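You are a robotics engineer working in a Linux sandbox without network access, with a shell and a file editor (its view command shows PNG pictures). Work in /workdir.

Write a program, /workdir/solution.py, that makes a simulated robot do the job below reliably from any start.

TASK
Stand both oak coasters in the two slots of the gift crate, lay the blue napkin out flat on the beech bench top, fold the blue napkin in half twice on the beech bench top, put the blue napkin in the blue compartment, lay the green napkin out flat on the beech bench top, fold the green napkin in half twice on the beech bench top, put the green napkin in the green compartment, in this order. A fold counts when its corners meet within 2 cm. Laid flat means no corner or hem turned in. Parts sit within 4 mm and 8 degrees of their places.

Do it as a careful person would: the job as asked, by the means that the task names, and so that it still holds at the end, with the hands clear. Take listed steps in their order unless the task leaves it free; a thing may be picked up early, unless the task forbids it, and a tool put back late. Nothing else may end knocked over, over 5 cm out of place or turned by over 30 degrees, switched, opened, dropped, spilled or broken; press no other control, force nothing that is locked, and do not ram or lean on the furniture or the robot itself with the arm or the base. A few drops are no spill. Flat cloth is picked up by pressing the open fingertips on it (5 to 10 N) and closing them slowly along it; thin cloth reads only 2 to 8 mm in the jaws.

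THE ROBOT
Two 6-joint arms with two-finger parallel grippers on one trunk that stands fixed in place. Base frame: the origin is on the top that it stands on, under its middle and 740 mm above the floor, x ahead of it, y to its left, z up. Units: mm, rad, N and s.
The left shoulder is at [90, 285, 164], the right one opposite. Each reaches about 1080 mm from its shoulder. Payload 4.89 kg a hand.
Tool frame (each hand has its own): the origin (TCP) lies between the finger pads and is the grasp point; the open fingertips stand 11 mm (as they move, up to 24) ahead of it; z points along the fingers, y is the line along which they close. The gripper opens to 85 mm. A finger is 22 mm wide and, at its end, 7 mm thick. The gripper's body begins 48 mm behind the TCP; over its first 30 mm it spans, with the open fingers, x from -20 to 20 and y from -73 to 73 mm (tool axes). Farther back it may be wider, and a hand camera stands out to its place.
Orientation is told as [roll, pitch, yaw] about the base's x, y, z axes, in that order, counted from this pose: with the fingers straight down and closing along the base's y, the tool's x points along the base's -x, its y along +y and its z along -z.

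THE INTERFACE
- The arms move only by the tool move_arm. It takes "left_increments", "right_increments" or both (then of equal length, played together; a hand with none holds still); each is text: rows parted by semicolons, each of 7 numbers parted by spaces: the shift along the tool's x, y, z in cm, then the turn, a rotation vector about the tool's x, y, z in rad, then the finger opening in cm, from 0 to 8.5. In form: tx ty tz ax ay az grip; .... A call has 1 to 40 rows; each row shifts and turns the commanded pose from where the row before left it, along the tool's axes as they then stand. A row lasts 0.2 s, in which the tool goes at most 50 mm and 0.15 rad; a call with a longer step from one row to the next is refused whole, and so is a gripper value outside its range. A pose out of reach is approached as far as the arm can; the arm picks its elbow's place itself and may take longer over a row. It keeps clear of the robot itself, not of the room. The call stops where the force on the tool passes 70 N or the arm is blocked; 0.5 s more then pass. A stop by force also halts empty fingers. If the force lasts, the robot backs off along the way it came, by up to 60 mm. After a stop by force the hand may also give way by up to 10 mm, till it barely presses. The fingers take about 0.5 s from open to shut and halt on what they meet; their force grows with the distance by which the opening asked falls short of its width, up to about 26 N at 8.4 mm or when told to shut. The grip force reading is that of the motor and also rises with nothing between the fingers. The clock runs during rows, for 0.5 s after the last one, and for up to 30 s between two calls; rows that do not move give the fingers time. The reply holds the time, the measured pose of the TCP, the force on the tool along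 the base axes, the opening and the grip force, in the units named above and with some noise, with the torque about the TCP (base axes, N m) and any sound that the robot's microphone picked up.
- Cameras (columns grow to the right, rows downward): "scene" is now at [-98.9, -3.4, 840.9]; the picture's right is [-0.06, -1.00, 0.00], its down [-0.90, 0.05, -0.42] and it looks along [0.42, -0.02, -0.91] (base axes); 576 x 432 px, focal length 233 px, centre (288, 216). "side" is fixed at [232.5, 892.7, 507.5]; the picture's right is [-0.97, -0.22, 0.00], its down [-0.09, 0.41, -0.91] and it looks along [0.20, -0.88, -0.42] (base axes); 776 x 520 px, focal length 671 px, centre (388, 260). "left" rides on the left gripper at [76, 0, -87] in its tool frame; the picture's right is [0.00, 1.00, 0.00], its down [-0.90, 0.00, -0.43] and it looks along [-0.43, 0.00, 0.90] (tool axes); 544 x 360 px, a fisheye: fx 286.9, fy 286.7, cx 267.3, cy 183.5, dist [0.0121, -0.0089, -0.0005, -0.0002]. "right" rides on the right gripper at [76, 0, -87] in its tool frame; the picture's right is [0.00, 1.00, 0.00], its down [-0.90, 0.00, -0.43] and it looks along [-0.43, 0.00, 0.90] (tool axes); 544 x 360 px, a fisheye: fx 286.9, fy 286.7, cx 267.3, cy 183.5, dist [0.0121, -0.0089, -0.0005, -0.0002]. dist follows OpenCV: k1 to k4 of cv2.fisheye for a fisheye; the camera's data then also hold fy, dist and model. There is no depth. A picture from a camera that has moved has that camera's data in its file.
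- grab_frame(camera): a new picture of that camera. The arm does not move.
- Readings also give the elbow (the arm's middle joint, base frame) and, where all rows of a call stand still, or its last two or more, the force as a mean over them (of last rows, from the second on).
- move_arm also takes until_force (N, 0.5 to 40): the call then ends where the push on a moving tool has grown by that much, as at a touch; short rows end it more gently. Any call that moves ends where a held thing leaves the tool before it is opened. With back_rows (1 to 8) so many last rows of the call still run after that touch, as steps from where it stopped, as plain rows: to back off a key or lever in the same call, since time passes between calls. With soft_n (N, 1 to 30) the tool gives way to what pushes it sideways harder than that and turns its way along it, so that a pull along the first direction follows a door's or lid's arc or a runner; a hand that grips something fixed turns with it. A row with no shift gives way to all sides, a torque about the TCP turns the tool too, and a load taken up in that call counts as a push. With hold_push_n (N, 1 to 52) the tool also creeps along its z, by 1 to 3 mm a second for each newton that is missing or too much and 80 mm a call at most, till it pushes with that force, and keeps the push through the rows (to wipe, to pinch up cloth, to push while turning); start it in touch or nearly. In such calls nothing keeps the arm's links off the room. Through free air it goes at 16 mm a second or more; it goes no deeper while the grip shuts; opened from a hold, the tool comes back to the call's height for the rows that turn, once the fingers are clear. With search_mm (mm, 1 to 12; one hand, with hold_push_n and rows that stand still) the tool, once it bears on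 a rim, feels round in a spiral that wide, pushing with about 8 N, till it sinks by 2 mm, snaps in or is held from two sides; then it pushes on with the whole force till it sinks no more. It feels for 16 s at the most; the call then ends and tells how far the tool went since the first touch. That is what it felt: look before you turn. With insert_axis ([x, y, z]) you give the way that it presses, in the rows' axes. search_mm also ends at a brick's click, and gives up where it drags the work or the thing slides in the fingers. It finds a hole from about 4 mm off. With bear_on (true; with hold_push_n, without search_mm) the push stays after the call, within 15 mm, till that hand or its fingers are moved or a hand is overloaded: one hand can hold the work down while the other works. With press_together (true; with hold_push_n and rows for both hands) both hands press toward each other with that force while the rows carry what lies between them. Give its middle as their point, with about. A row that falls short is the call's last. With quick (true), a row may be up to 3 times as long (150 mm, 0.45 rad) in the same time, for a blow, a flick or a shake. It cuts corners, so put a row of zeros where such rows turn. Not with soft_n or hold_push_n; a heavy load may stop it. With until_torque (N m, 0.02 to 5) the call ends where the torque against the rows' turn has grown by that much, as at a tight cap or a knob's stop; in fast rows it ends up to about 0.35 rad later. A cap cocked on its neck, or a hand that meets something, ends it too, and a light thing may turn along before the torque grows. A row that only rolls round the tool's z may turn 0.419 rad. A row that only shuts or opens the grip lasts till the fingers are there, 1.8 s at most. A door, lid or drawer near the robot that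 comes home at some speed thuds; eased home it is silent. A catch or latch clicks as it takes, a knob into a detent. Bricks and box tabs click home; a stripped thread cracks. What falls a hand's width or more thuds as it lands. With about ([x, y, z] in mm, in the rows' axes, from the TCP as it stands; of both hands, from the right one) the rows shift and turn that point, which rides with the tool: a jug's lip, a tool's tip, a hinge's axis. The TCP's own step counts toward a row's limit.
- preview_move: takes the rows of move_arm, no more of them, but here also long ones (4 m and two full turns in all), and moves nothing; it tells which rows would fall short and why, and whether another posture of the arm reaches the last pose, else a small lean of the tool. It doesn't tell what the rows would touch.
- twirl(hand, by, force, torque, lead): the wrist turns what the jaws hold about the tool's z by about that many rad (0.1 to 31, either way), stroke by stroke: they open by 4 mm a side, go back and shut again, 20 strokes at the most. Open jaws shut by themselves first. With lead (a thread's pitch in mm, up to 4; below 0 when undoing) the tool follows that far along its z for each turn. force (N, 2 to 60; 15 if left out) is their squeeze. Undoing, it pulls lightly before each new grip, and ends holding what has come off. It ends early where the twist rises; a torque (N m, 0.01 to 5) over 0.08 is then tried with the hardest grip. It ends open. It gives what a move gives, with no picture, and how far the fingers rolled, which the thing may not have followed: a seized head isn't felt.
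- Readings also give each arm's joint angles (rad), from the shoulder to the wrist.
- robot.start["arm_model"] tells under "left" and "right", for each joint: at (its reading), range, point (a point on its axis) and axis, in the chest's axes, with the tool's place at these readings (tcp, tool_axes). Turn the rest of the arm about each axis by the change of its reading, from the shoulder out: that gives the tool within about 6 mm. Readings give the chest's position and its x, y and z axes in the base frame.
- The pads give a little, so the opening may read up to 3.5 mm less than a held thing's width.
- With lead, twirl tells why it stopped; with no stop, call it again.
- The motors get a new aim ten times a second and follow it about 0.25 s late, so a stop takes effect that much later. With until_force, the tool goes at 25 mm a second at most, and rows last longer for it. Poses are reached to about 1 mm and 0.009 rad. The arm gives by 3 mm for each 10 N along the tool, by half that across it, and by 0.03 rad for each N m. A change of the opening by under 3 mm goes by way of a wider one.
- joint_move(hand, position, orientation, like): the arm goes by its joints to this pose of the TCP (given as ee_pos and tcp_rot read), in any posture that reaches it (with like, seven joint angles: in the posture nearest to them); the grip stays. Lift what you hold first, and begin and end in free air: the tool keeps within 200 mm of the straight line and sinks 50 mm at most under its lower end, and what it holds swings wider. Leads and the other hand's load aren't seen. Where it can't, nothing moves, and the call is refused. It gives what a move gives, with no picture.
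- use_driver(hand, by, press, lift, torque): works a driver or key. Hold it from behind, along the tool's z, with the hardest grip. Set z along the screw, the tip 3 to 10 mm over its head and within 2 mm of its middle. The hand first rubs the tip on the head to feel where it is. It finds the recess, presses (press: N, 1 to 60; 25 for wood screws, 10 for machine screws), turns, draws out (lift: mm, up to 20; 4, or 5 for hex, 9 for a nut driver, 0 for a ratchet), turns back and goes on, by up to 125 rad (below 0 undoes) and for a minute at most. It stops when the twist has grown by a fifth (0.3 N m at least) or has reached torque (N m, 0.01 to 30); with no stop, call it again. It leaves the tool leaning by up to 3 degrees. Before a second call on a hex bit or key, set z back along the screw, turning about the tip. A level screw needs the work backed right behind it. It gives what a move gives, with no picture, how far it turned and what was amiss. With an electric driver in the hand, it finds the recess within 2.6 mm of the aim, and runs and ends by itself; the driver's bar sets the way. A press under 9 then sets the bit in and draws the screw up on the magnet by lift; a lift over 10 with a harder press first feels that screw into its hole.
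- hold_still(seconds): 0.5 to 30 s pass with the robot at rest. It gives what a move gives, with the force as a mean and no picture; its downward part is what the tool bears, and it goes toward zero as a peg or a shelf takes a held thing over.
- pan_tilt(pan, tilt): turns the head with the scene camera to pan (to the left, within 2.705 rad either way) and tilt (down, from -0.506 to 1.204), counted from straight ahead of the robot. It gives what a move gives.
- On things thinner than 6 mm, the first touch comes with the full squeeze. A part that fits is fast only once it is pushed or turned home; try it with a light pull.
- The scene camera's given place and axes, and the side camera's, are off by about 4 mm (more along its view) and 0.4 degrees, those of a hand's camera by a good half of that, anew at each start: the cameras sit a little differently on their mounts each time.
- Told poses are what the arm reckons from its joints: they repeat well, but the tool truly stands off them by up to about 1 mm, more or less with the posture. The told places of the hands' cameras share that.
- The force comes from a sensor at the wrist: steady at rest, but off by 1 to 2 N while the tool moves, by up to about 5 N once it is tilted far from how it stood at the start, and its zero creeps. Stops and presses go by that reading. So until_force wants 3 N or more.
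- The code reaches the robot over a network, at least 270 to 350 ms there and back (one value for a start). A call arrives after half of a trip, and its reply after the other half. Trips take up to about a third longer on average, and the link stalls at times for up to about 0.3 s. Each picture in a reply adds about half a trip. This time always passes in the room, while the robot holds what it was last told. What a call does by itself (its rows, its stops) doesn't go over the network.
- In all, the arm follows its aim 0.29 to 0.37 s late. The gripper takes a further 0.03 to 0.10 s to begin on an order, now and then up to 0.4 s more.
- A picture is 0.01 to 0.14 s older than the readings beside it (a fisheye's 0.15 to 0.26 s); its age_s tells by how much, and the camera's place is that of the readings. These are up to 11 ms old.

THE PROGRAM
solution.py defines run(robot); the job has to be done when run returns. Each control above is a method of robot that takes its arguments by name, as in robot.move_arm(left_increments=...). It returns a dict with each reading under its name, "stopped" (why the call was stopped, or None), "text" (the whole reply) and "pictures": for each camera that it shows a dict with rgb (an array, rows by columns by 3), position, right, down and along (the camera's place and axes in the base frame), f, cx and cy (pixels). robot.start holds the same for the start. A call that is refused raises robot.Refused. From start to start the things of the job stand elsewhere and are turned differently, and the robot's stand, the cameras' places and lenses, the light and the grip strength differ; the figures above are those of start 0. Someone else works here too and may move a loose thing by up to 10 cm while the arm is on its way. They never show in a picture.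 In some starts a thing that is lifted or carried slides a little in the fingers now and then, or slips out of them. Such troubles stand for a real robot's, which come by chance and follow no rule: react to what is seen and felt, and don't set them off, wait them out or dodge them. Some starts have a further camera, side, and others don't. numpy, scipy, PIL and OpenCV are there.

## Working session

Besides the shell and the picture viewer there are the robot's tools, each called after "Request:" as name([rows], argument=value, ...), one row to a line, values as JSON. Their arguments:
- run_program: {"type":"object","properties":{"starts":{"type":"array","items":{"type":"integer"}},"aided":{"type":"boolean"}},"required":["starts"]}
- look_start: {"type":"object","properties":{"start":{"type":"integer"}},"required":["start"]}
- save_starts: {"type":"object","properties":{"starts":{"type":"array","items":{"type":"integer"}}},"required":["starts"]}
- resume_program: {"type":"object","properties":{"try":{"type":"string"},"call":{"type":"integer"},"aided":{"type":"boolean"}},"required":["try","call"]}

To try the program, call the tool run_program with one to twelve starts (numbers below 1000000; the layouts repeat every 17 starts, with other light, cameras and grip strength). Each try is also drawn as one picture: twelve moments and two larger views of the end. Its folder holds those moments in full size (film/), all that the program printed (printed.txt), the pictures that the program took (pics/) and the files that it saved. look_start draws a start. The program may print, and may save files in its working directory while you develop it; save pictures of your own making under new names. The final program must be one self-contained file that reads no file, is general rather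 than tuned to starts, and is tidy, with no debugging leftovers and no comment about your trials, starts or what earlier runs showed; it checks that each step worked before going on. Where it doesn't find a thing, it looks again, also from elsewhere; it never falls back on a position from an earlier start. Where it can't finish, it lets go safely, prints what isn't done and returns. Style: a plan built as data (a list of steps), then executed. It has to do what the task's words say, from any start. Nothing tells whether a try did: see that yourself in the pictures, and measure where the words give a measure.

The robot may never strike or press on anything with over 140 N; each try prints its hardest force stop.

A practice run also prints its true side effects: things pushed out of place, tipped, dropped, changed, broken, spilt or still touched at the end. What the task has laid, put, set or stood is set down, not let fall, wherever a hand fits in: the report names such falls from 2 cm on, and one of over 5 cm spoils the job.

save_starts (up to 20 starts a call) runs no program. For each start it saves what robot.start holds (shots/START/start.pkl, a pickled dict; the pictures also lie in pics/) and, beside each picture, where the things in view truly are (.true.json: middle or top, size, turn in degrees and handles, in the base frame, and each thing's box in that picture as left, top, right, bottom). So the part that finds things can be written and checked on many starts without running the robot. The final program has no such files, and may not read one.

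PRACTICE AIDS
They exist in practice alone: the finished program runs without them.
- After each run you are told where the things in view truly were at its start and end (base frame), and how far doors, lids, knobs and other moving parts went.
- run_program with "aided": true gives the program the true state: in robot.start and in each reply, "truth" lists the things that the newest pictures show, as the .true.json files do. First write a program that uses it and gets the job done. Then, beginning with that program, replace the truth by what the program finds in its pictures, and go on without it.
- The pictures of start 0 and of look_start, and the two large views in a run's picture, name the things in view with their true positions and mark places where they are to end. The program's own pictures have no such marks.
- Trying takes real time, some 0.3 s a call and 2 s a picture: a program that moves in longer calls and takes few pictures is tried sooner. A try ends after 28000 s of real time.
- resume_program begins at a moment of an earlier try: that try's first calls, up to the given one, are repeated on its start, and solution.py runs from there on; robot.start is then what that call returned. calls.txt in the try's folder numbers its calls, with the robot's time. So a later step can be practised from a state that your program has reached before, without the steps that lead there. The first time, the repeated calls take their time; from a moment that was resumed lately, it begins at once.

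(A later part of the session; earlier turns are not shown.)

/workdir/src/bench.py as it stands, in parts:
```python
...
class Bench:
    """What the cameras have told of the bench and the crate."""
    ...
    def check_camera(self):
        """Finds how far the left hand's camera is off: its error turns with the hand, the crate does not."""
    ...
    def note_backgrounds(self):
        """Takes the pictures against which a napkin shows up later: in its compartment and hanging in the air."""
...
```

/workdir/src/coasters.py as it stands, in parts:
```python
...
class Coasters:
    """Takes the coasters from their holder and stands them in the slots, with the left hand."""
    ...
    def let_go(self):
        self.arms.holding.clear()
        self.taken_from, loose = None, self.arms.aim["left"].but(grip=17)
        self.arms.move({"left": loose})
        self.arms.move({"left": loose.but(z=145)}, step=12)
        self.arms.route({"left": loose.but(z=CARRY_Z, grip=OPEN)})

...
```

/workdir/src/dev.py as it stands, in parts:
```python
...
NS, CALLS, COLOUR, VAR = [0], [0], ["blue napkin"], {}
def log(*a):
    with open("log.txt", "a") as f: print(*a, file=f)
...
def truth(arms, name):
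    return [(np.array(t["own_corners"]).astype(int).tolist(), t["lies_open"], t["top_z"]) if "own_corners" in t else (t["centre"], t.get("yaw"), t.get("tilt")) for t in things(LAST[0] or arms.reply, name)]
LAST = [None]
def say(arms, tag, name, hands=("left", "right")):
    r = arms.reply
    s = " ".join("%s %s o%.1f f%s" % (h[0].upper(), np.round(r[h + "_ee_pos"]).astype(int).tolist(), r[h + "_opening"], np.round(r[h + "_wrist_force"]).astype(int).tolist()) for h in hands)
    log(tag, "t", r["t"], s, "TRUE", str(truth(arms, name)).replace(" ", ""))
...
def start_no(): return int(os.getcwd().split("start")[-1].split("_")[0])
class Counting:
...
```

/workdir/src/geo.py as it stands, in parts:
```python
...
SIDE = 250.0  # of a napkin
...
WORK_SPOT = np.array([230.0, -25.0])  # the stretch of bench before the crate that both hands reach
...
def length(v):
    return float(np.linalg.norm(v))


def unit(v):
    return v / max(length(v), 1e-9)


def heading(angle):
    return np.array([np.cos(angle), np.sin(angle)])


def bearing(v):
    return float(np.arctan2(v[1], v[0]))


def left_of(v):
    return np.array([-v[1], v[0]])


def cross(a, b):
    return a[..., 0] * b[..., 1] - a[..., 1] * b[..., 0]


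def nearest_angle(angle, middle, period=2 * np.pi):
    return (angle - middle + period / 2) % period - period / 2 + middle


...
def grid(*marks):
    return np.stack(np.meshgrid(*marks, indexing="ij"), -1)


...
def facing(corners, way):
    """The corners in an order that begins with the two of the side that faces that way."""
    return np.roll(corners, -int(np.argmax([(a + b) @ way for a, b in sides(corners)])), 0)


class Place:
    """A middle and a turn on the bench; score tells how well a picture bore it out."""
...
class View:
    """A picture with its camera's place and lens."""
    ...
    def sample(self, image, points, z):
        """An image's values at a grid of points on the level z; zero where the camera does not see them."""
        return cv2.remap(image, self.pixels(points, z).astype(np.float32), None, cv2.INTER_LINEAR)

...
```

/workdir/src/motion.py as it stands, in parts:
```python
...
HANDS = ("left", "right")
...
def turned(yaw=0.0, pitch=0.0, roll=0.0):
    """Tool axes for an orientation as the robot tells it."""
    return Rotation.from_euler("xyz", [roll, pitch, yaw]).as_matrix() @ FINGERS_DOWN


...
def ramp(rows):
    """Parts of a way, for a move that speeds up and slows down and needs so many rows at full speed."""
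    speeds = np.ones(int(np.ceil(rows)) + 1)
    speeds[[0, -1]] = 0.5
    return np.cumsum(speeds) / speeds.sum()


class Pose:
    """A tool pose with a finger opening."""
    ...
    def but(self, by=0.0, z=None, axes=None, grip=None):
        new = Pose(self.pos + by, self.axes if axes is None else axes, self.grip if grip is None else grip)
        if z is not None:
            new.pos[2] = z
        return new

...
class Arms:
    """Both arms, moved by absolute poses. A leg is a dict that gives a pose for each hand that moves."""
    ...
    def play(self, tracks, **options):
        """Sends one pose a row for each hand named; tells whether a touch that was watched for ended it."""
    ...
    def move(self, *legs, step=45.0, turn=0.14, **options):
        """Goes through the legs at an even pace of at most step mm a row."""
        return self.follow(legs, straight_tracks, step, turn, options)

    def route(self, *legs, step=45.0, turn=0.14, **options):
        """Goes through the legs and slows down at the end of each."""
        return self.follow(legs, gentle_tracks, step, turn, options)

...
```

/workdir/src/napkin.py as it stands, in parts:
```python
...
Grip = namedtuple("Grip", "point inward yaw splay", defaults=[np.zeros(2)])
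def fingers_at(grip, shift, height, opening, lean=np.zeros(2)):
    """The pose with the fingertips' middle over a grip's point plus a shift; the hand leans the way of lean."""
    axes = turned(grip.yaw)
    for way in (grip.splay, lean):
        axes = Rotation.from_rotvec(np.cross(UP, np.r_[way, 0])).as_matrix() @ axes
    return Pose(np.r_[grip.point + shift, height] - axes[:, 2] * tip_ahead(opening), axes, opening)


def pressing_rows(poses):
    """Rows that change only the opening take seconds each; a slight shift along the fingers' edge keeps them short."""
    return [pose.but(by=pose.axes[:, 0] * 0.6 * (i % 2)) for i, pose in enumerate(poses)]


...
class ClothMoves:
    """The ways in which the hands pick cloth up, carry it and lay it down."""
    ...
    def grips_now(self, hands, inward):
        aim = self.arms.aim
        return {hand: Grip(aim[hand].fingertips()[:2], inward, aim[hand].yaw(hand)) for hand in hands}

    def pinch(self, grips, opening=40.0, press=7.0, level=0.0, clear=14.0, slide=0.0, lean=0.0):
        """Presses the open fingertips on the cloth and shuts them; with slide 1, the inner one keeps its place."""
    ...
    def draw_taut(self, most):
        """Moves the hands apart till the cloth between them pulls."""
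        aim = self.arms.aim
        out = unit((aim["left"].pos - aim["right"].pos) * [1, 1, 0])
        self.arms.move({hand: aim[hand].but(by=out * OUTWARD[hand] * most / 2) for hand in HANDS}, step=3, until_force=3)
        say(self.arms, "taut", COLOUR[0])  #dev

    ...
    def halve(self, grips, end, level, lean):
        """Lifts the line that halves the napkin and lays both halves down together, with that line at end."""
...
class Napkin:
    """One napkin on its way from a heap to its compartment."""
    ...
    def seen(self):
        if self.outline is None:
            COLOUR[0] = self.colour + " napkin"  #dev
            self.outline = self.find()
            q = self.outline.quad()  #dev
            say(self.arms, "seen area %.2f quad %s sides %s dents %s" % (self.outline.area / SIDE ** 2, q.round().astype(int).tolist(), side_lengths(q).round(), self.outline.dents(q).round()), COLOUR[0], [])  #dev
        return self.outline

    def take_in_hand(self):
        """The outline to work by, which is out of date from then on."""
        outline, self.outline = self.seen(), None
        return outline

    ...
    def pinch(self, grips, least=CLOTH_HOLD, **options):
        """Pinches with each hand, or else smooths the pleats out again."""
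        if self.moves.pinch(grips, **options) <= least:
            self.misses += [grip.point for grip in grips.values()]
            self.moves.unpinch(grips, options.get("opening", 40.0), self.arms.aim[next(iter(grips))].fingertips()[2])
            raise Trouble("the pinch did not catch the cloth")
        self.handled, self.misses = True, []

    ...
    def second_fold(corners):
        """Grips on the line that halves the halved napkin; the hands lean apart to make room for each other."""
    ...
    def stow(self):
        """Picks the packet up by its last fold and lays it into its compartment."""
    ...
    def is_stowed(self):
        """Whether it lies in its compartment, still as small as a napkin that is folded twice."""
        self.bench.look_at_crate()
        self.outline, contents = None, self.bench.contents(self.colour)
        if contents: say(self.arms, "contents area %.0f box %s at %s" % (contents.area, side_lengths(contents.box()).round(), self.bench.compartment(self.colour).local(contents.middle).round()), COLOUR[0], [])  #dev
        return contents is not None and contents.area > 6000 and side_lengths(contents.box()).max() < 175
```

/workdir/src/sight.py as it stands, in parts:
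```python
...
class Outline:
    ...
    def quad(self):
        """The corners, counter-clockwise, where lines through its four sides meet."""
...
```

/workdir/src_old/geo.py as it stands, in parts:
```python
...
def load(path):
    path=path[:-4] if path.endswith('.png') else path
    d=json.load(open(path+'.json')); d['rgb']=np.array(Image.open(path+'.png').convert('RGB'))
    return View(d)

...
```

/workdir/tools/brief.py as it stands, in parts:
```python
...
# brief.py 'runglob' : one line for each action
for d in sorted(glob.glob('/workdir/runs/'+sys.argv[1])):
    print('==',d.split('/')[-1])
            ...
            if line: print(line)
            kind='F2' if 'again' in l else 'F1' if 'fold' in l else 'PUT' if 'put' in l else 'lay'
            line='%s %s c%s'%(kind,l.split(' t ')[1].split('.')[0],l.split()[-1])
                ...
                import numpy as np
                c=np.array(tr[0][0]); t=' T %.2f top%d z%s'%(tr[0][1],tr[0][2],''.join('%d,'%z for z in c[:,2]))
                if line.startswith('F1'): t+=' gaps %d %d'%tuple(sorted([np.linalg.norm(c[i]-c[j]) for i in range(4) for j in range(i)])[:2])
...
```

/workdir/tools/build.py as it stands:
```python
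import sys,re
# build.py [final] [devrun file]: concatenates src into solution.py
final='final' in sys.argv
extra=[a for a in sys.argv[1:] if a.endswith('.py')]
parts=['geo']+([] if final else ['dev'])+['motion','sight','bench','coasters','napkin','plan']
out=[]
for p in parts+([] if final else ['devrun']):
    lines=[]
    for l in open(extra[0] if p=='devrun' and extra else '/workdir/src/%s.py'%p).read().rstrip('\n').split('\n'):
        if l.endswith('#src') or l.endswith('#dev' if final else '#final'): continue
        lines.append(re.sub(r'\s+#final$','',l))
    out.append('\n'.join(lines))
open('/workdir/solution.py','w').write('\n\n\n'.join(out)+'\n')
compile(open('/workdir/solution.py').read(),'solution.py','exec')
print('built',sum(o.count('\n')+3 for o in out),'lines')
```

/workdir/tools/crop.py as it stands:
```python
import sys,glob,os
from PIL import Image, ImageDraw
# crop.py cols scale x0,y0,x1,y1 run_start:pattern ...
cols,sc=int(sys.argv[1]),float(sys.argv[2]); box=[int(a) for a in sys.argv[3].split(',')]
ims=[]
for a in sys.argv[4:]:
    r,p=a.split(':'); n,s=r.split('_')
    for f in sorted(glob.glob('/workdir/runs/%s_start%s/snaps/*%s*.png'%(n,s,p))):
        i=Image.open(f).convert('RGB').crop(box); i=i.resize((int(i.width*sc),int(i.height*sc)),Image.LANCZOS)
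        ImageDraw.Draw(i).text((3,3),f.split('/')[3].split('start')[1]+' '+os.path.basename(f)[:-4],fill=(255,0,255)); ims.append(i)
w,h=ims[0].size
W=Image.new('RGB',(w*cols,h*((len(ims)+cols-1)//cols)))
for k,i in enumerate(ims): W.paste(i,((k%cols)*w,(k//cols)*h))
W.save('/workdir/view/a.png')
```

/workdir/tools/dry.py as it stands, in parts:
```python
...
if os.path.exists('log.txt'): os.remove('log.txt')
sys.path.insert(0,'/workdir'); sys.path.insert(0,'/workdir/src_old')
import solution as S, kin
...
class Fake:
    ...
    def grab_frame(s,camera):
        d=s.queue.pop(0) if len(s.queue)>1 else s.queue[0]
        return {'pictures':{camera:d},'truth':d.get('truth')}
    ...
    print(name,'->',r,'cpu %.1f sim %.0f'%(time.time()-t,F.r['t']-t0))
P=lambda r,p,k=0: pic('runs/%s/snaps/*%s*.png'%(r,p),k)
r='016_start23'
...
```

```bash
cd /workdir
ls runs/017_start41/snaps | head -60 | tr '\n' ' '; python3 tools/crop.py 5 0.75 60,0,484,360 017_41:lookat_left; python3 -c "
from PIL import Image; print(Image.open('/workdir/view/a.png').size)"
```

```text
001_searchcrate_scene.json 001_searchcrate_scene.png 002_lookatcrate_left.json 002_lookatcrate_left.png 003_lookatcrate_left.json 003_lookatcrate_left.png 004_lookatcrate_left.json 004_lookatcrate_left.png 005_lookfor_left.json 005_lookfor_left.png 006_lookfor_left.json 006_lookfor_left.png 007_lookatcrate_left.json 007_lookatcrate_left.png 008_lookatcrate_left.json 008_lookatcrate_left.png 009_lookatcrate_left.json 009_lookatcrate_left.png 010_lookfor_left.json 010_lookfor_left.png 011_lookfor_left.json 011_lookfor_left.png 012_lookatcrate_left.json 012_lookatcrate_left.png 013_lookatcrate_left.json 013_lookatcrate_left.png 014_lookatcrate_left.json 014_lookatcrate_left.png 015_notebackgrounds_left.json 015_notebackgrounds_left.png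 016_notebackgrounds_right.json 016_notebackgrounds_right.png 017_lookat_right.json 017_lookat_right.png 018_scan_left.json 018_scan_left.png 019_scan_left.json 019_scan_left.png 020_scan_left.json 020_scan_left.png 021_scan_left.json 021_scan_left.png 022_scan_left.json 022_scan_left.png 023_scan_left.json 023_scan_left.png 024_lookat_left.json 024_lookat_left.png 025_lookat_left.json 025_lookat_left.png 026_lookat_left.json 026_lookat_left.png 027_lookat_left.json 027_lookat_left.png 028_lookat_left.json 028_lookat_left.png 029_scan_left.json 029_scan_left.png 030_scan_left.json 030_scan_left.png (1590, 1080)
```

View /workdir/view/a.png

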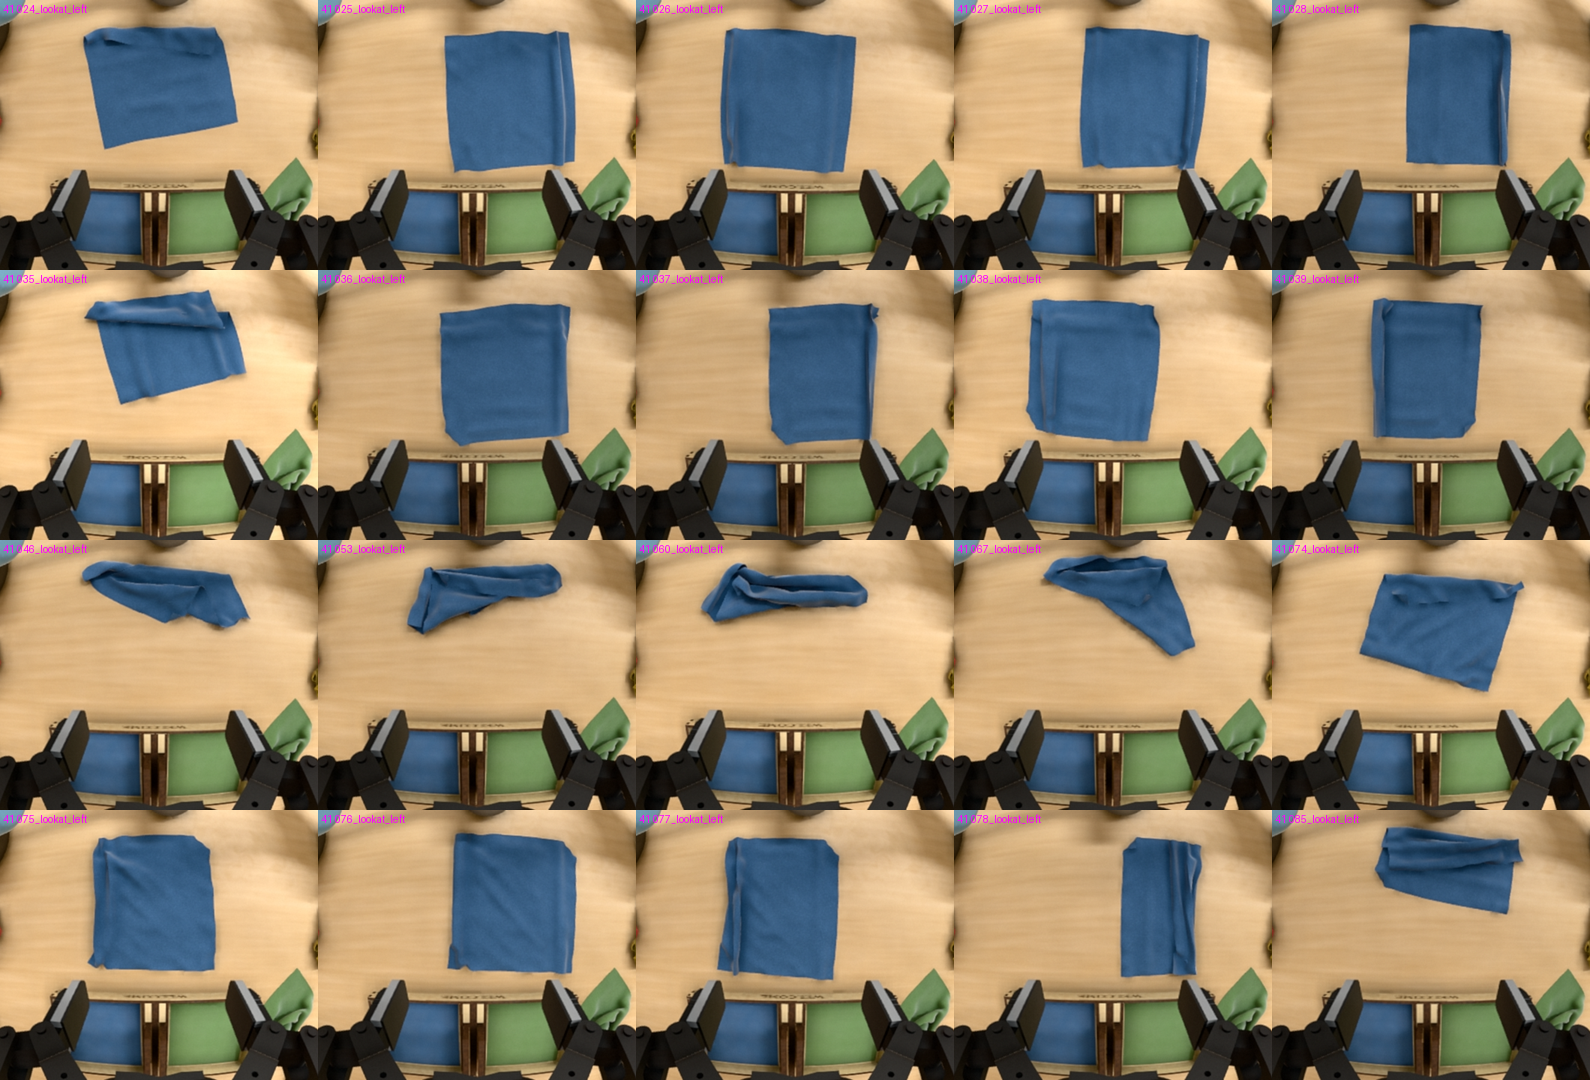

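```bash
cd /workdir; cat > tools/looks.py <<'EOF'
import sys,glob,json,os,numpy as np,cv2
from PIL import Image, ImageDraw
sys.path.insert(0,'/workdir/src')
from geo import *
# looks.py 'runglob' tag first count [mm per px] : top views of the work spot, a row (or column) for each start
runs=sorted(glob.glob('/workdir/runs/'+sys.argv[1])); tag=sys.argv[2]; first,count=int(sys.argv[3]),int(sys.argv[4]); res=float(sys.argv[5]) if len(sys.argv)>5 else 1.6
cols=int(sys.argv[6]) if len(sys.argv)>6 else count
tiles=[]
for d in runs:
    fs=sorted(glob.glob(d+'/snaps/*%s*.png'%tag))[first:first+count]
    for k in range(count):
        n=int(320/res)
        if k>=len(fs): tiles.append(Image.new('RGB',(n,n))); continue
        f=fs[k]; j=json.load(open(f[:-3]+'json')); j['rgb']=np.array(Image.open(f).convert('RGB')); v=View(j)
        t=[t for t in j.get('truth') or [] if t['name']==j['colour']]
        c=np.array(t[0]['own_corners'],float) if t else None
        if t: mid=np.array(t[0]['centre'][:2]) if 'centre' in t[0] else c[:,:2].mean(0)
        else: mid=np.array([230,0])
        m=(np.arange(n)-n/2)*res
        P=grid(mid[0]-m,mid[1]-m)
        im=v.sample(v.rgb,P,3.0).astype(np.float32)
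        im=np.clip(255*(im/255)**0.7,0,255).astype(np.uint8)
        i=Image.fromarray(im); dr=ImageDraw.Draw(i)
        if t:
            for q in c:
                u,w=n/2+(mid[1]-q[1])/res,n/2+(mid[0]-q[0])/res
                dr.ellipse([u-2,w-2,u+2,w+2],fill=(255,0,0) if q[2]<4 else (255,255,0))
        dr.text((2,2),'%s #%s %s'%(d.split('/')[-1].replace('_start','/'),os.path.basename(f)[:3],'%.2f top%d'%(t[0]['lies_open'],t[0]['top_z']) if t else ''),fill=(0,0,0))
        tiles.append(i)
w=tiles[0].width
W=Image.new('RGB',(w*cols,w*((len(tiles)+cols-1)//cols)))
for k,i in enumerate(tiles): W.paste(i,((k%cols)*w,(k//cols)*w))
W.save('/workdir/view/a.png'); print(W.size)
EOF
python3 -c "
import json,glob
j=json.load(open('/workdir/runs/017_start41/snaps/025_lookat_left.json'))
print([t for t in j['truth'] if 'napkin' in t['name']])"
python3 tools/looks.py '017_*' lookat_ 1 3 1.25 6
```

```text
[{'name': 'blue napkin', 'centre': [229.0, 53.0, 2.0], 'corners': [[92.0, 160.0, 1.0], [112.0, -77.0, 2.0], [363.0, -60.0, 9.0], [347.0, 177.0, 1.0]], 'top_z': 14.0, 'own_corners': [[112.0, -77.0, 2.0], [92.0, 160.0, 1.0], [347.0, 177.0, 1.0], [363.0, -60.0, 9.0]], 'lies_open': 0.93}, {'name': 'green napkin', 'centre': [478.0, 249.0, 13.0], 'corners': [[340.0, 278.0, 1.0], [514.0, 177.0, 19.0], [565.0, 269.0, 11.0], [418.0, 340.0, 6.0]], 'top_z': 49.0, 'own_corners': [[502.0, 227.0, 1.0], [565.0, 269.0, 11.0], [560.0, 286.0, 4.0], [340.0, 278.0, 1.0]], 'lies_open': 0.39}]
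(1536, 1280)
```

View /workdir/view/a.png

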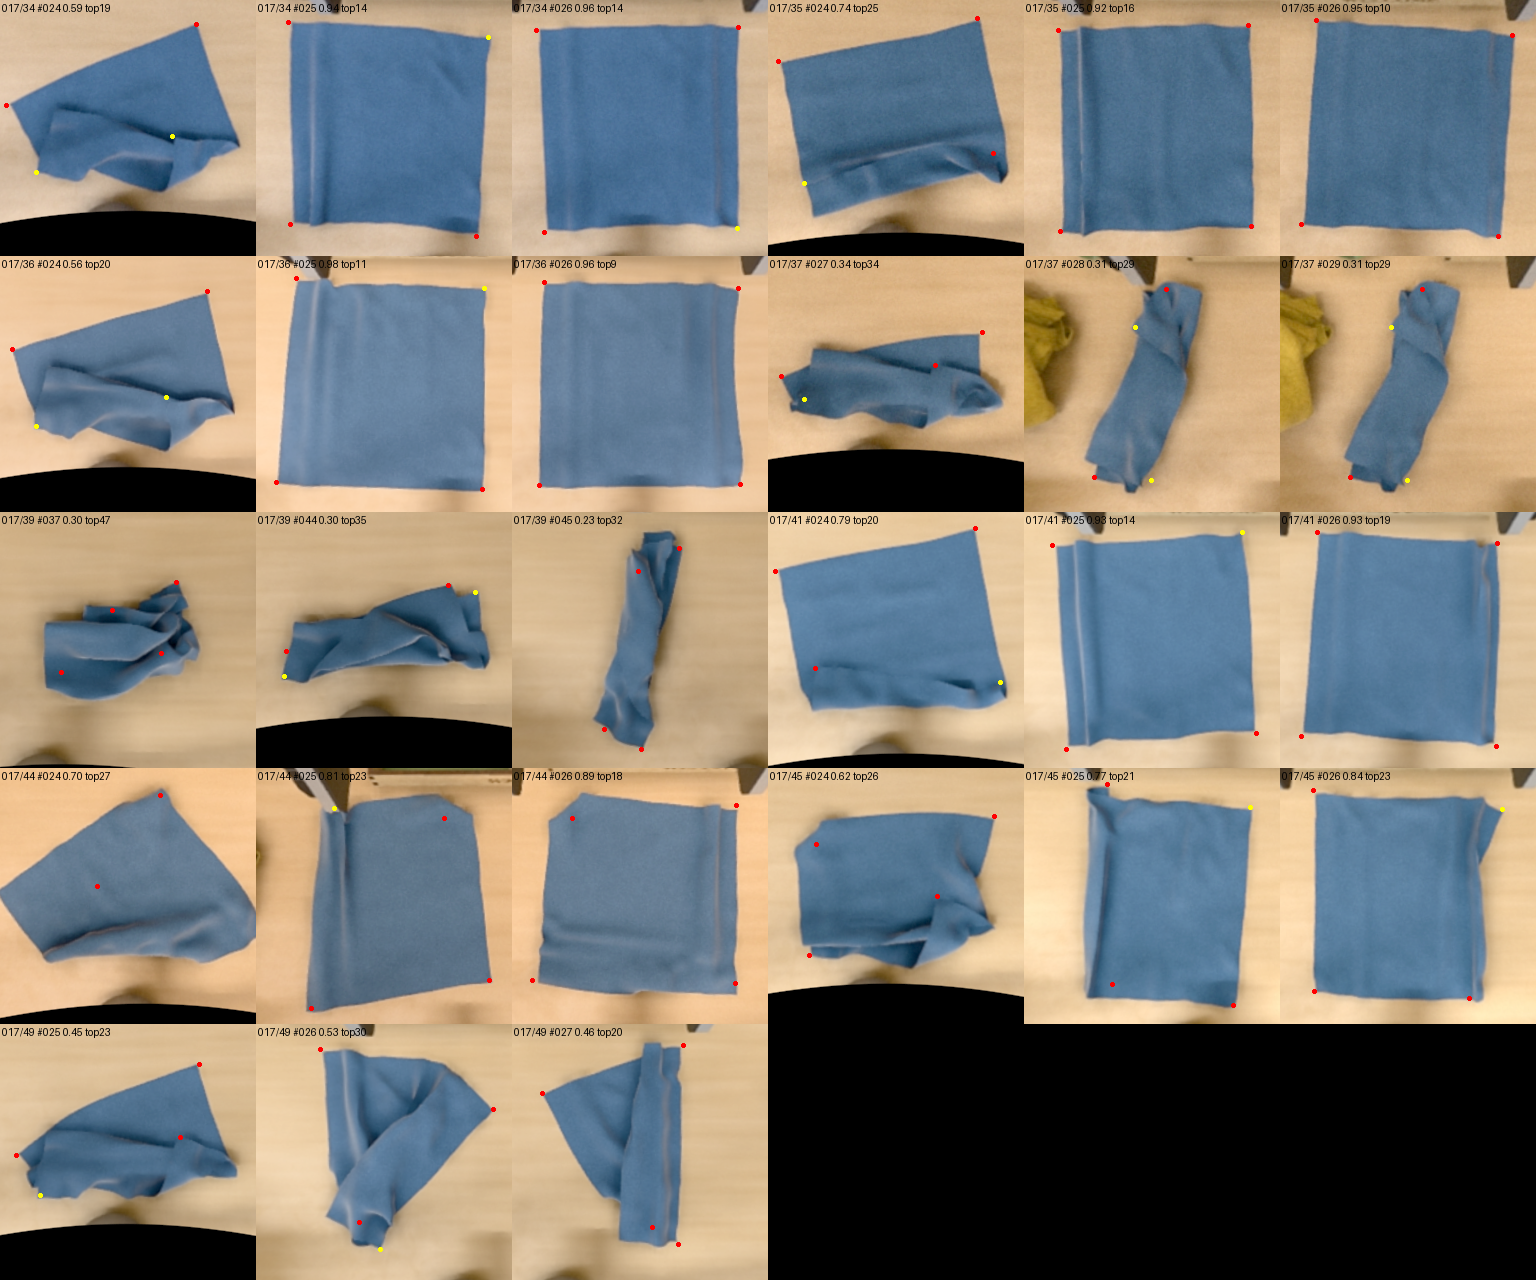

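```bash
cd /workdir; mkdir -p exp; cat > exp/e18.py <<'EOF'
def shot(arms, tag, cams=("left", "right")):
    for cam in cams:
        q = arms.robot.grab_frame(camera=cam); NS[0] += 1
        base = "snaps/%03d_%s_%s" % (NS[0], tag, cam); p = q["pictures"][cam]
        os.makedirs("snaps", exist_ok=True); Image.fromarray(p["rgb"]).save(base + ".png")
        d = {k: (v.tolist() if hasattr(v, "tolist") else v) for k, v in p.items() if k != "rgb"}
        d["truth"] = q.get("truth"); d["t"] = arms.reply["t"]; d["call"] = CALLS[0]; d["colour"] = COLOUR[0]
        json.dump(d, open(base + ".json", "w"))

def hem_grips(a, b):
    along = unit(b - a)
    inward, yaw = left_of(along), nearest_angle(bearing(along), 0, np.pi)
    ends = sorted([a + 20 * along + VAR["depth"] * inward, b - 20 * along + VAR["depth"] * inward], key=lambda end: end @ heading(yaw))
    return {hand: Grip(end, inward, yaw) for hand, end in zip(HANDS if yaw < 0 else HANDS[::-1], ends)}

def lay_by_hem(self, grips, turn_over):
    arms = self.arms
    shot(arms, "a-pinched")
    near, far = grips.values()
    middle, half = (near.point + far.point) / 2, length(far.point - near.point) / 2 - 4
    way = np.array([0.0, np.sign(cross(near.inward, heading(near.yaw))) * (-1 if turn_over else 1)])
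    goal = np.array([WORK_SPOT[0] - 5, -190 * way[1]])
    def swung(part, z):
        frame = Place(middle + (goal - middle) * part ** np.array([0.6, 2.0]), near.yaw * (1 - part))
        return {hand: Pose([*frame.at([x, 0]), z], turned(frame.yaw), 0) for hand, x in zip(grips, (-half, half))}
    arms.route(swung(0, 250), step=35)
    arms.move(*[swung(part, 265) for part in ramp(max(abs(near.yaw) / 0.13, length(goal - middle) / 25, 7))])
    self.draw_taut(30)
    shot(arms, "b-hanging")
    taut = self.grips_now(HANDS, -way)
    def at(gone, height):
        return {hand: fingers_at(grip, way * gone, height, 0) for hand, grip in taut.items()}
    hang, flap = SIDE - VAR["depth"] - 20, VAR["depth"] - 20
    end = 330 - VAR["depth"]
    arms.move(at(0, hang + 25), at(30, hang + 5), at(110, hang - 25), at(end - 18, 28 + flap), at(end, 18 + flap), at(end - VAR["back"], 4), step=16)
    say(arms, "down", COLOUR[0])
    shot(arms, "c-down")
    grips = self.grips_now(HANDS, -way)
    arms.holding.clear()
    opening, slide, press = VAR["un"]
    steps = [0] * 5 + list(np.linspace(0, opening, 12)) + [opening] * 2
    arms.play({hand: pressing_rows([fingers_at(grip, -grip.inward * (slide * gap / 2), 4, gap) for gap in steps]) for hand, grip in grips.items()}, hold_push_n=press)
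    say(arms, "opened", COLOUR[0])
    shot(arms, "d-opened")
    arms.move({hand: arms.aim[hand].but(by=[0, 0, 25]) for hand in grips}, step=8)
    shot(arms, "e-lifted")
    arms.route({hand: arms.aim[hand].but(z=130) for hand in grips}, step=30)
    return way
ClothMoves.lay_by_hem = lay_by_hem

def stretch(nap):
    arms = nap.arms
    a, b, c, d = facing(nap.take_in_hand().quad(), heading(np.pi / 2))   # a far left, b near left, c near right, d far right
    for part in (0.16, 0.84):
        p, q = b + (a - b) * part, c + (d - c) * part
        out = unit(p - q)
        slack = SIDE - length(p - q)
        def at(gone, z):
            return {"left": fingers_at(Grip(p - 4 * out, -out, bearing(-out)), out * gone, z, 50), "right": fingers_at(Grip(q + 4 * out, out, bearing(out)), -out * gone, z, 50)}
        arms.route(at(0, 110), at(0, 25))
        arms.move(at(0, 4), step=7)
        legs = [at(g, 4) for g in [0] * 5 + list(np.linspace(0, max(slack, 0) / 2 + VAR["over"], 8)) + [max(slack, 0) / 2 + VAR["over"]] * 2]
        arms.play({hand: pressing_rows([leg[hand] for leg in legs]) for hand in HANDS}, hold_push_n=5)
        say(arms, "stretched %.0f" % slack, COLOUR[0])
        arms.move({hand: arms.aim[hand].but(by=[0, 0, 12]) for hand in HANDS}, step=4)
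        arms.route({hand: arms.aim[hand].but(z=125) for hand in HANDS})

def true_open(arms):
    t = truth(arms, COLOUR[0]); return t[0][1] if t else 0

def run(robot):
    st = start_no(); robot = Counting(robot)
    VAR.update(limit=1100, press2=[9.0, 5.0][st % 2], end=35.0, pin=[8.0, 14.0][st % 2], tips=[(0, 16, np.pi / 2), (0.7, 22, 0.0)], over=[3, 6][st // 4 % 2])
    VAR.update([dict(depth=32, back=10, un=(44, 1.0, 4)), dict(depth=45, back=20, un=(64, 1.0, 6)), dict(depth=32, back=0, un=(56, 0.0, 9)), dict(depth=45, back=8, un=(70, 0.5, 9))][st % 4])
    log(VAR)
    arms = Arms(robot); bench = Bench(arms); moves = ClothMoves(bench); coasters = Coasters(bench)
    nap = Napkin(moves, "blue")
    def act(text, f):
        log("ACT", text, "napkin t", arms.reply["t"], "call", CALLS[0])
        try: f()
        except (Trouble, robot.Refused) as e:
            log("TROUBLE", e); let_go(arms, coasters, moves)
        nap.outline = None; nap.seen()
    try:
        bench.check_camera(); bench.note_backgrounds(); nap.seen()
        for k in range(4):
            act("lay", nap.open_up)
            if true_open(arms) > 0.82 and nap.hem_lays: break
        else: return
        act("stretch", lambda: stretch(nap))
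        if true_open(arms) < 0.9: return
        act("fold", nap.fold_once)
        if arms.reply["t"] > 300: return
        def f2():
            grips = nap.second_fold(nap.take_in_hand().quad())
            nap.pinch(grips, opening=[45.0, 45.0, 60.0][st % 3], press=VAR["press2"], level=4.0)
            shot(arms, "f-pinched2")
            moves.halve(grips, np.array([300.0, 0.0]), level=4.0, lean=0.4)
        act("fold again", f2)
        if true_open(arms) > 0.32: return
        log("ACT put napkin t", arms.reply["t"], "call", CALLS[0]); nap.stow(); nap.is_stowed()
    except Exception: log("CRASH", traceback.format_exc()[-900:]); print("crash")
EOF
python3 tools/build.py exp/e18.py; sed -i "s/kind='F2' if/kind='STRETCH' if 'stretch' in l else 'F2' if/" tools/brief.py; cat tools/dry.py | head -70
```

```text
built 1459 lines
import sys,os,glob,json,pickle,time
import numpy as np
from PIL import Image
os.makedirs('/tmp/dry_start1',exist_ok=True); os.chdir('/tmp/dry_start1')
if os.path.exists('log.txt'): os.remove('log.txt')
sys.path.insert(0,'/workdir'); sys.path.insert(0,'/workdir/src_old')
import solution as S, kin
from scipy.spatial.transform import Rotation as R
def pic(pat,k=0):
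    f=sorted(glob.glob('/workdir/'+pat))[k]
    d=json.load(open(f[:-4]+'.json')); d['rgb']=np.array(Image.open(f).convert('RGB')); return d
class Fake:
    class Refused(Exception): pass
    def __init__(s):
        s.start=pickle.load(open('/workdir/shots/6/start.pkl','rb')); s.r=dict(s.start); s.queue=[]; s.held=2.0
        s.p={h:np.array(s.start[h+'_ee_pos'],float) for h in S.HANDS}; s.R={h:S.turned(0) for h in S.HANDS}
        s.q={h:np.array(s.start[h+'_joint angles'])[kin.J] for h in S.HANDS}; s.seen=set()
    def move_arm(s,**kw):
        import inspect
        who=[f.function for f in inspect.stack()[1:7] if f.function not in('play','follow','move','route','g')][:1]
        for h in S.HANDS:
            if h+'_increments' not in kw: continue
            rows=np.array([r.split() for r in kw[h+'_increments'].split(';')],float); assert len(rows)<=40
            rng=np.array([kin.M[h]['range'][j] for j in kin.J]); bad=None
            for r in rows:
                if np.linalg.norm(r[:3])>5 or np.linalg.norm(r[3:6])>0.15: print('TOO LONG',who,r)
                s.p[h]=s.p[h]+s.R[h]@r[:3]*10; s.R[h]=s.R[h]@R.from_rotvec(r[3:6]).as_matrix()
                s.q[h],e=kin.ik(h,s.p[h],s.R[h],s.q[h]); m=np.minimum(s.q[h]-rng[:,0],rng[:,1]-s.q[h])
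                if e>0.01 or m.min()<0: bad=(s.p[h].round().tolist(),round(e,3),int(m.argmin()),round(m.min(),2))
            if bad: print('REACH',who,h,bad)
            s.r[h+'_ee_pos']=s.p[h].tolist(); s.r[h+'_tcp_rot']=R.from_matrix(s.R[h]@S.FINGERS_DOWN).as_euler('xyz').tolist()
            s.r[h+'_opening']=max(rows[-1,6]*10,s.held)
        s.r['t']+=len(rows)*0.2+0.9; s.r['stopped']=None; s.r['text']=''
        return dict(s.r)
    def grab_frame(s,camera):
        d=s.queue.pop(0) if len(s.queue)>1 else s.queue[0]
        return {'pictures':{camera:d},'truth':d.get('truth')}
S.VAR.update(limit=1100, press2=9.0, end=35.0, pin=14.0,tips=[(0, 30, 0.0), (0.7, 40, np.pi / 2)])
F=Fake(); A=S.Arms(F); B=S.Bench(A); C=S.Coasters(B); M=S.ClothMoves(B); S.make_plan(B,C,M)
def T(name,f,*q):
    F.queue=list(q) or F.queue; t=time.time(); t0=F.r['t']
    try: r=f()
    except S.Trouble as e: r='Trouble '+str(e)
    print(name,'->',r,'cpu %.1f sim %.0f'%(time.time()-t,F.r['t']-t0))
P=lambda r,p,k=0: pic('runs/%s/snaps/*%s*.png'%(r,p),k)
r='016_start23'
T('camera',B.check_camera,P(r,'all_scene'),P(r,'crate',0),P(r,'crate',1))
T('stands',lambda:C.stands_in(-12.25),P(r,'crate',1)); F.held=10
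T('stand',lambda:C.stand(-12.25),P(r,'high'),P(r,'close'),P(r,'over'))
T('stands',lambda:(C.stands_in(-12.25),C.stands_in(12.25)),P(r,'placed'))
T('take',C.take,P(r,'high',1),P(r,'close',1)); T('letgo',lambda:S.let_go(A,C,M)); F.held=2
T('back',B.note_backgrounds,P(r,'placed',1),P('011_start0','backdrop'))
N=S.Napkin(M,'blue'); r='011_start0'
T('flat',N.is_flat,P(r,'heap')); T('shake',N.open_up,*[P(r,'scan',k) for k in range(6)])
T('flat',N.is_flat,P(r,'laid2')); T('hem',N.open_up)
for k in (3,4): T('flat',N.is_flat,P(r,'laid%d'%k)); T('hem',N.open_up)
N.hem_lays=3; T('flat',N.is_flat,P('014_start0','laid')); T('flip',N.open_up)
T('fold1',N.fold_once); T('halved',N.is_halved,P('014_start0','fold1'));  T('fold2',N.fold_again); T('letgo',lambda:S.let_go(A,C,M)); F.held=9; T('fold2',N.fold_again)
T('quart',N.is_quartered,P('014_start0','fold2')); T('stow',N.stow); T('stowed',N.is_stowed,P('014_start0','end'))
G=S.Napkin(M,'green'); T('stow',G.stow,P('011_start5','laid0'))
for r,k in (('011_start5',1),('011_start3',4),('011_start2',2),('011_start1',0),('011_start1',3),('011_start2',3)):
    G.hem_lays=0; G.held_side=np.array([-1.,0]); T('flat',G.is_flat,P(r,'laid%d'%k)); T('hem',G.open_up)
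M.hang('left'); A.holding={'left':0.3}; T('letgo',lambda:S.let_go(A,C,M))
os.system("grep -e ^seen -e ^hems -e ^tip log.txt | cut -c1-150")
```

```bash
cd /workdir; cat > tools/dry2.py <<'EOF'
import sys,os,glob,json,pickle,inspect,shutil
import numpy as np
from PIL import Image
# dry2.py start run tag=num,num,... : runs solution.run on a fake robot that replays the pictures of a run by caller
st,run=sys.argv[1],sys.argv[2]
order={a.split('=')[0]:a.split('=')[1].split(',') for a in sys.argv[3:]}
d='/tmp/dry_start'+st; shutil.rmtree(d,ignore_errors=True); os.makedirs(d); os.chdir(d)
sys.path.insert(0,'/workdir'); sys.path.insert(0,'/workdir/src_old')
import solution as S, kin
from scipy.spatial.transform import Rotation as R
def load(f):
    d=json.load(open(f[:-4]+'.json')); d['rgb']=np.array(Image.open(f).convert('RGB')); return d
def find(n):
    r,n=n.split(':') if ':' in n else (run,n)
    return glob.glob('/workdir/runs/%s/snaps/%03d_*.png'%(r,int(n)))[0]
class Fake:
    class Refused(Exception): pass
    def __init__(s):
        s.start=pickle.load(open('/workdir/shots/6/start.pkl','rb')); s.r=dict(s.start); s.held=2.0; s.n={}; s.last=None; s.said=set()
        s.p={h:np.array(s.start[h+'_ee_pos'],float) for h in S.HANDS}; s.R={h:S.turned(0) for h in S.HANDS}
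        s.q={h:np.array(s.start[h+'_joint angles'])[kin.J] for h in S.HANDS}
    def move_arm(s,**kw):
        who=[f.function for f in inspect.stack()[1:7] if f.function not in('play','follow','move','route','g')][:1]
        for h in S.HANDS:
            if h+'_increments' not in kw: continue
            rows=np.array([r.split() for r in kw[h+'_increments'].split(';')],float); assert len(rows)<=40
            rng=np.array([kin.M[h]['range'][j] for j in kin.J]); bad=None; k=3 if kw.get('quick') else 1
            for r in rows:
                if np.linalg.norm(r[:3])>5*k or np.linalg.norm(r[3:6])>0.15*k: print('TOO LONG',who,r)
                s.p[h]=s.p[h]+s.R[h]@r[:3]*10; s.R[h]=s.R[h]@R.from_rotvec(r[3:6]).as_matrix()
                s.q[h],e=kin.ik(h,s.p[h],s.R[h],s.q[h]); m=np.minimum(s.q[h]-rng[:,0],rng[:,1]-s.q[h])
                if e>0.01 or m.min()<0: bad=(s.p[h].round().tolist(),round(e,3),int(m.argmin()),round(m.min(),2))
            if bad: print('REACH',who,h,bad)
            s.r[h+'_ee_pos']=s.p[h].tolist(); s.r[h+'_tcp_rot']=R.from_matrix(s.R[h]@S.FINGERS_DOWN).as_euler('xyz').tolist()
            s.r[h+'_opening']=max(rows[-1,6]*10,s.held)
        s.r['t']+=len(rows)*0.2+0.9; s.r['stopped']=None; s.r['text']=''
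        return dict(s.r)
    def hold_still(s,seconds): s.r['t']+=seconds; return dict(s.r)
    def grab_frame(s,camera):
        names=[f.function.replace('_','') for f in inspect.stack()[1:6]]
        tag=[n for n in names if n not in('g','snap','look')][0]
        fs=[find(n) for n in order[tag]] if tag in order else sorted(glob.glob('/workdir/runs/%s/snaps/*_%s_*.png'%(run,tag)))
        if fs:
            k=s.n.get(tag,0); s.n[tag]=k+1; s.last=load(fs[min(k,len(fs)-1)]); s.r['truth']=s.last.get('truth')
        return dict(s.r,pictures={camera:s.last})
S.run(Fake())
os.system("grep -E -A12 '^CRASH' log.txt; grep -E '^(ACT|TROUBLE|END|DONE|BACK)' log.txt | cut -c1-150")
EOF
ls runs/017_start34/snaps/*lookat_*.png | xargs -n1 basename | tr '\n' ' '; python3 tools/dry2.py 1 017_start34 lookat=17,24,25,37,38,014_start0:9 2>&1 | tail -30; ls runs/014_start0/snaps
```

```text
017_lookat_right.png 024_lookat_left.png 025_lookat_left.png 026_lookat_left.png 027_lookat_left.png 028_lookat_left.png 035_lookat_left.png 036_lookat_left.png 037_lookat_left.png 038_lookat_left.png 039_lookat_left.png 040_lookat_left.png 041_lookat_left.png 048_lookat_left.png 055_lookat_left.png 056_lookat_left.png 057_lookat_left.png 058_lookat_left.png 065_lookat_left.png 066_lookat_left.png 067_lookat_left.png 068_lookat_left.png 069_lookat_left.png CRASH self.bench.crate.at(beside))
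  File "/workdir/solution.py", line 1102, in look_round
    outline = self.look_at(spot)
  File "/workdir/solution.py", line 1092, in look_at
    view = self.bench.look(hand)
  File "/workdir/solution.py", line 639, in look
    view = snap(self.arms, camera)  #dev
  File "/workdir/solution.py", line 187, in snap
    q = arms.robot.grab_frame(camera=cam)
  File "/workdir/solution.py", line 205, in g
    LAST[0] = f(**kw)
              ~^^^^^^
  File "/workdir/tools/dry2.py", line 42, in grab_frame
crash
001_laid_left.json
001_laid_left.png
002_fold1_left.json
002_fold1_left.png
003_fold2_left.json
003_fold2_left.png
004_grip3_right.json
004_grip3_right.png
005_carried_scene.json
005_carried_scene.png
006_end_right.json
006_end_right.png
```

```bash
cd /workdir; python3 tools/dry2.py 1 017_start34 lookat=17,24,25,37,38,014_start0:3 2>&1 | tail -30
```

```text
ACT lay napkin t 30.300000000000008 call 16
ACT lay napkin t 87.6 call 44
ACT stretch napkin t 123.3 call 66
ACT fold napkin t 150.79999999999998 call 78
ACT fold again napkin t 175.0 call 87
ACT put napkin t 200.39999999999998 call 98
```

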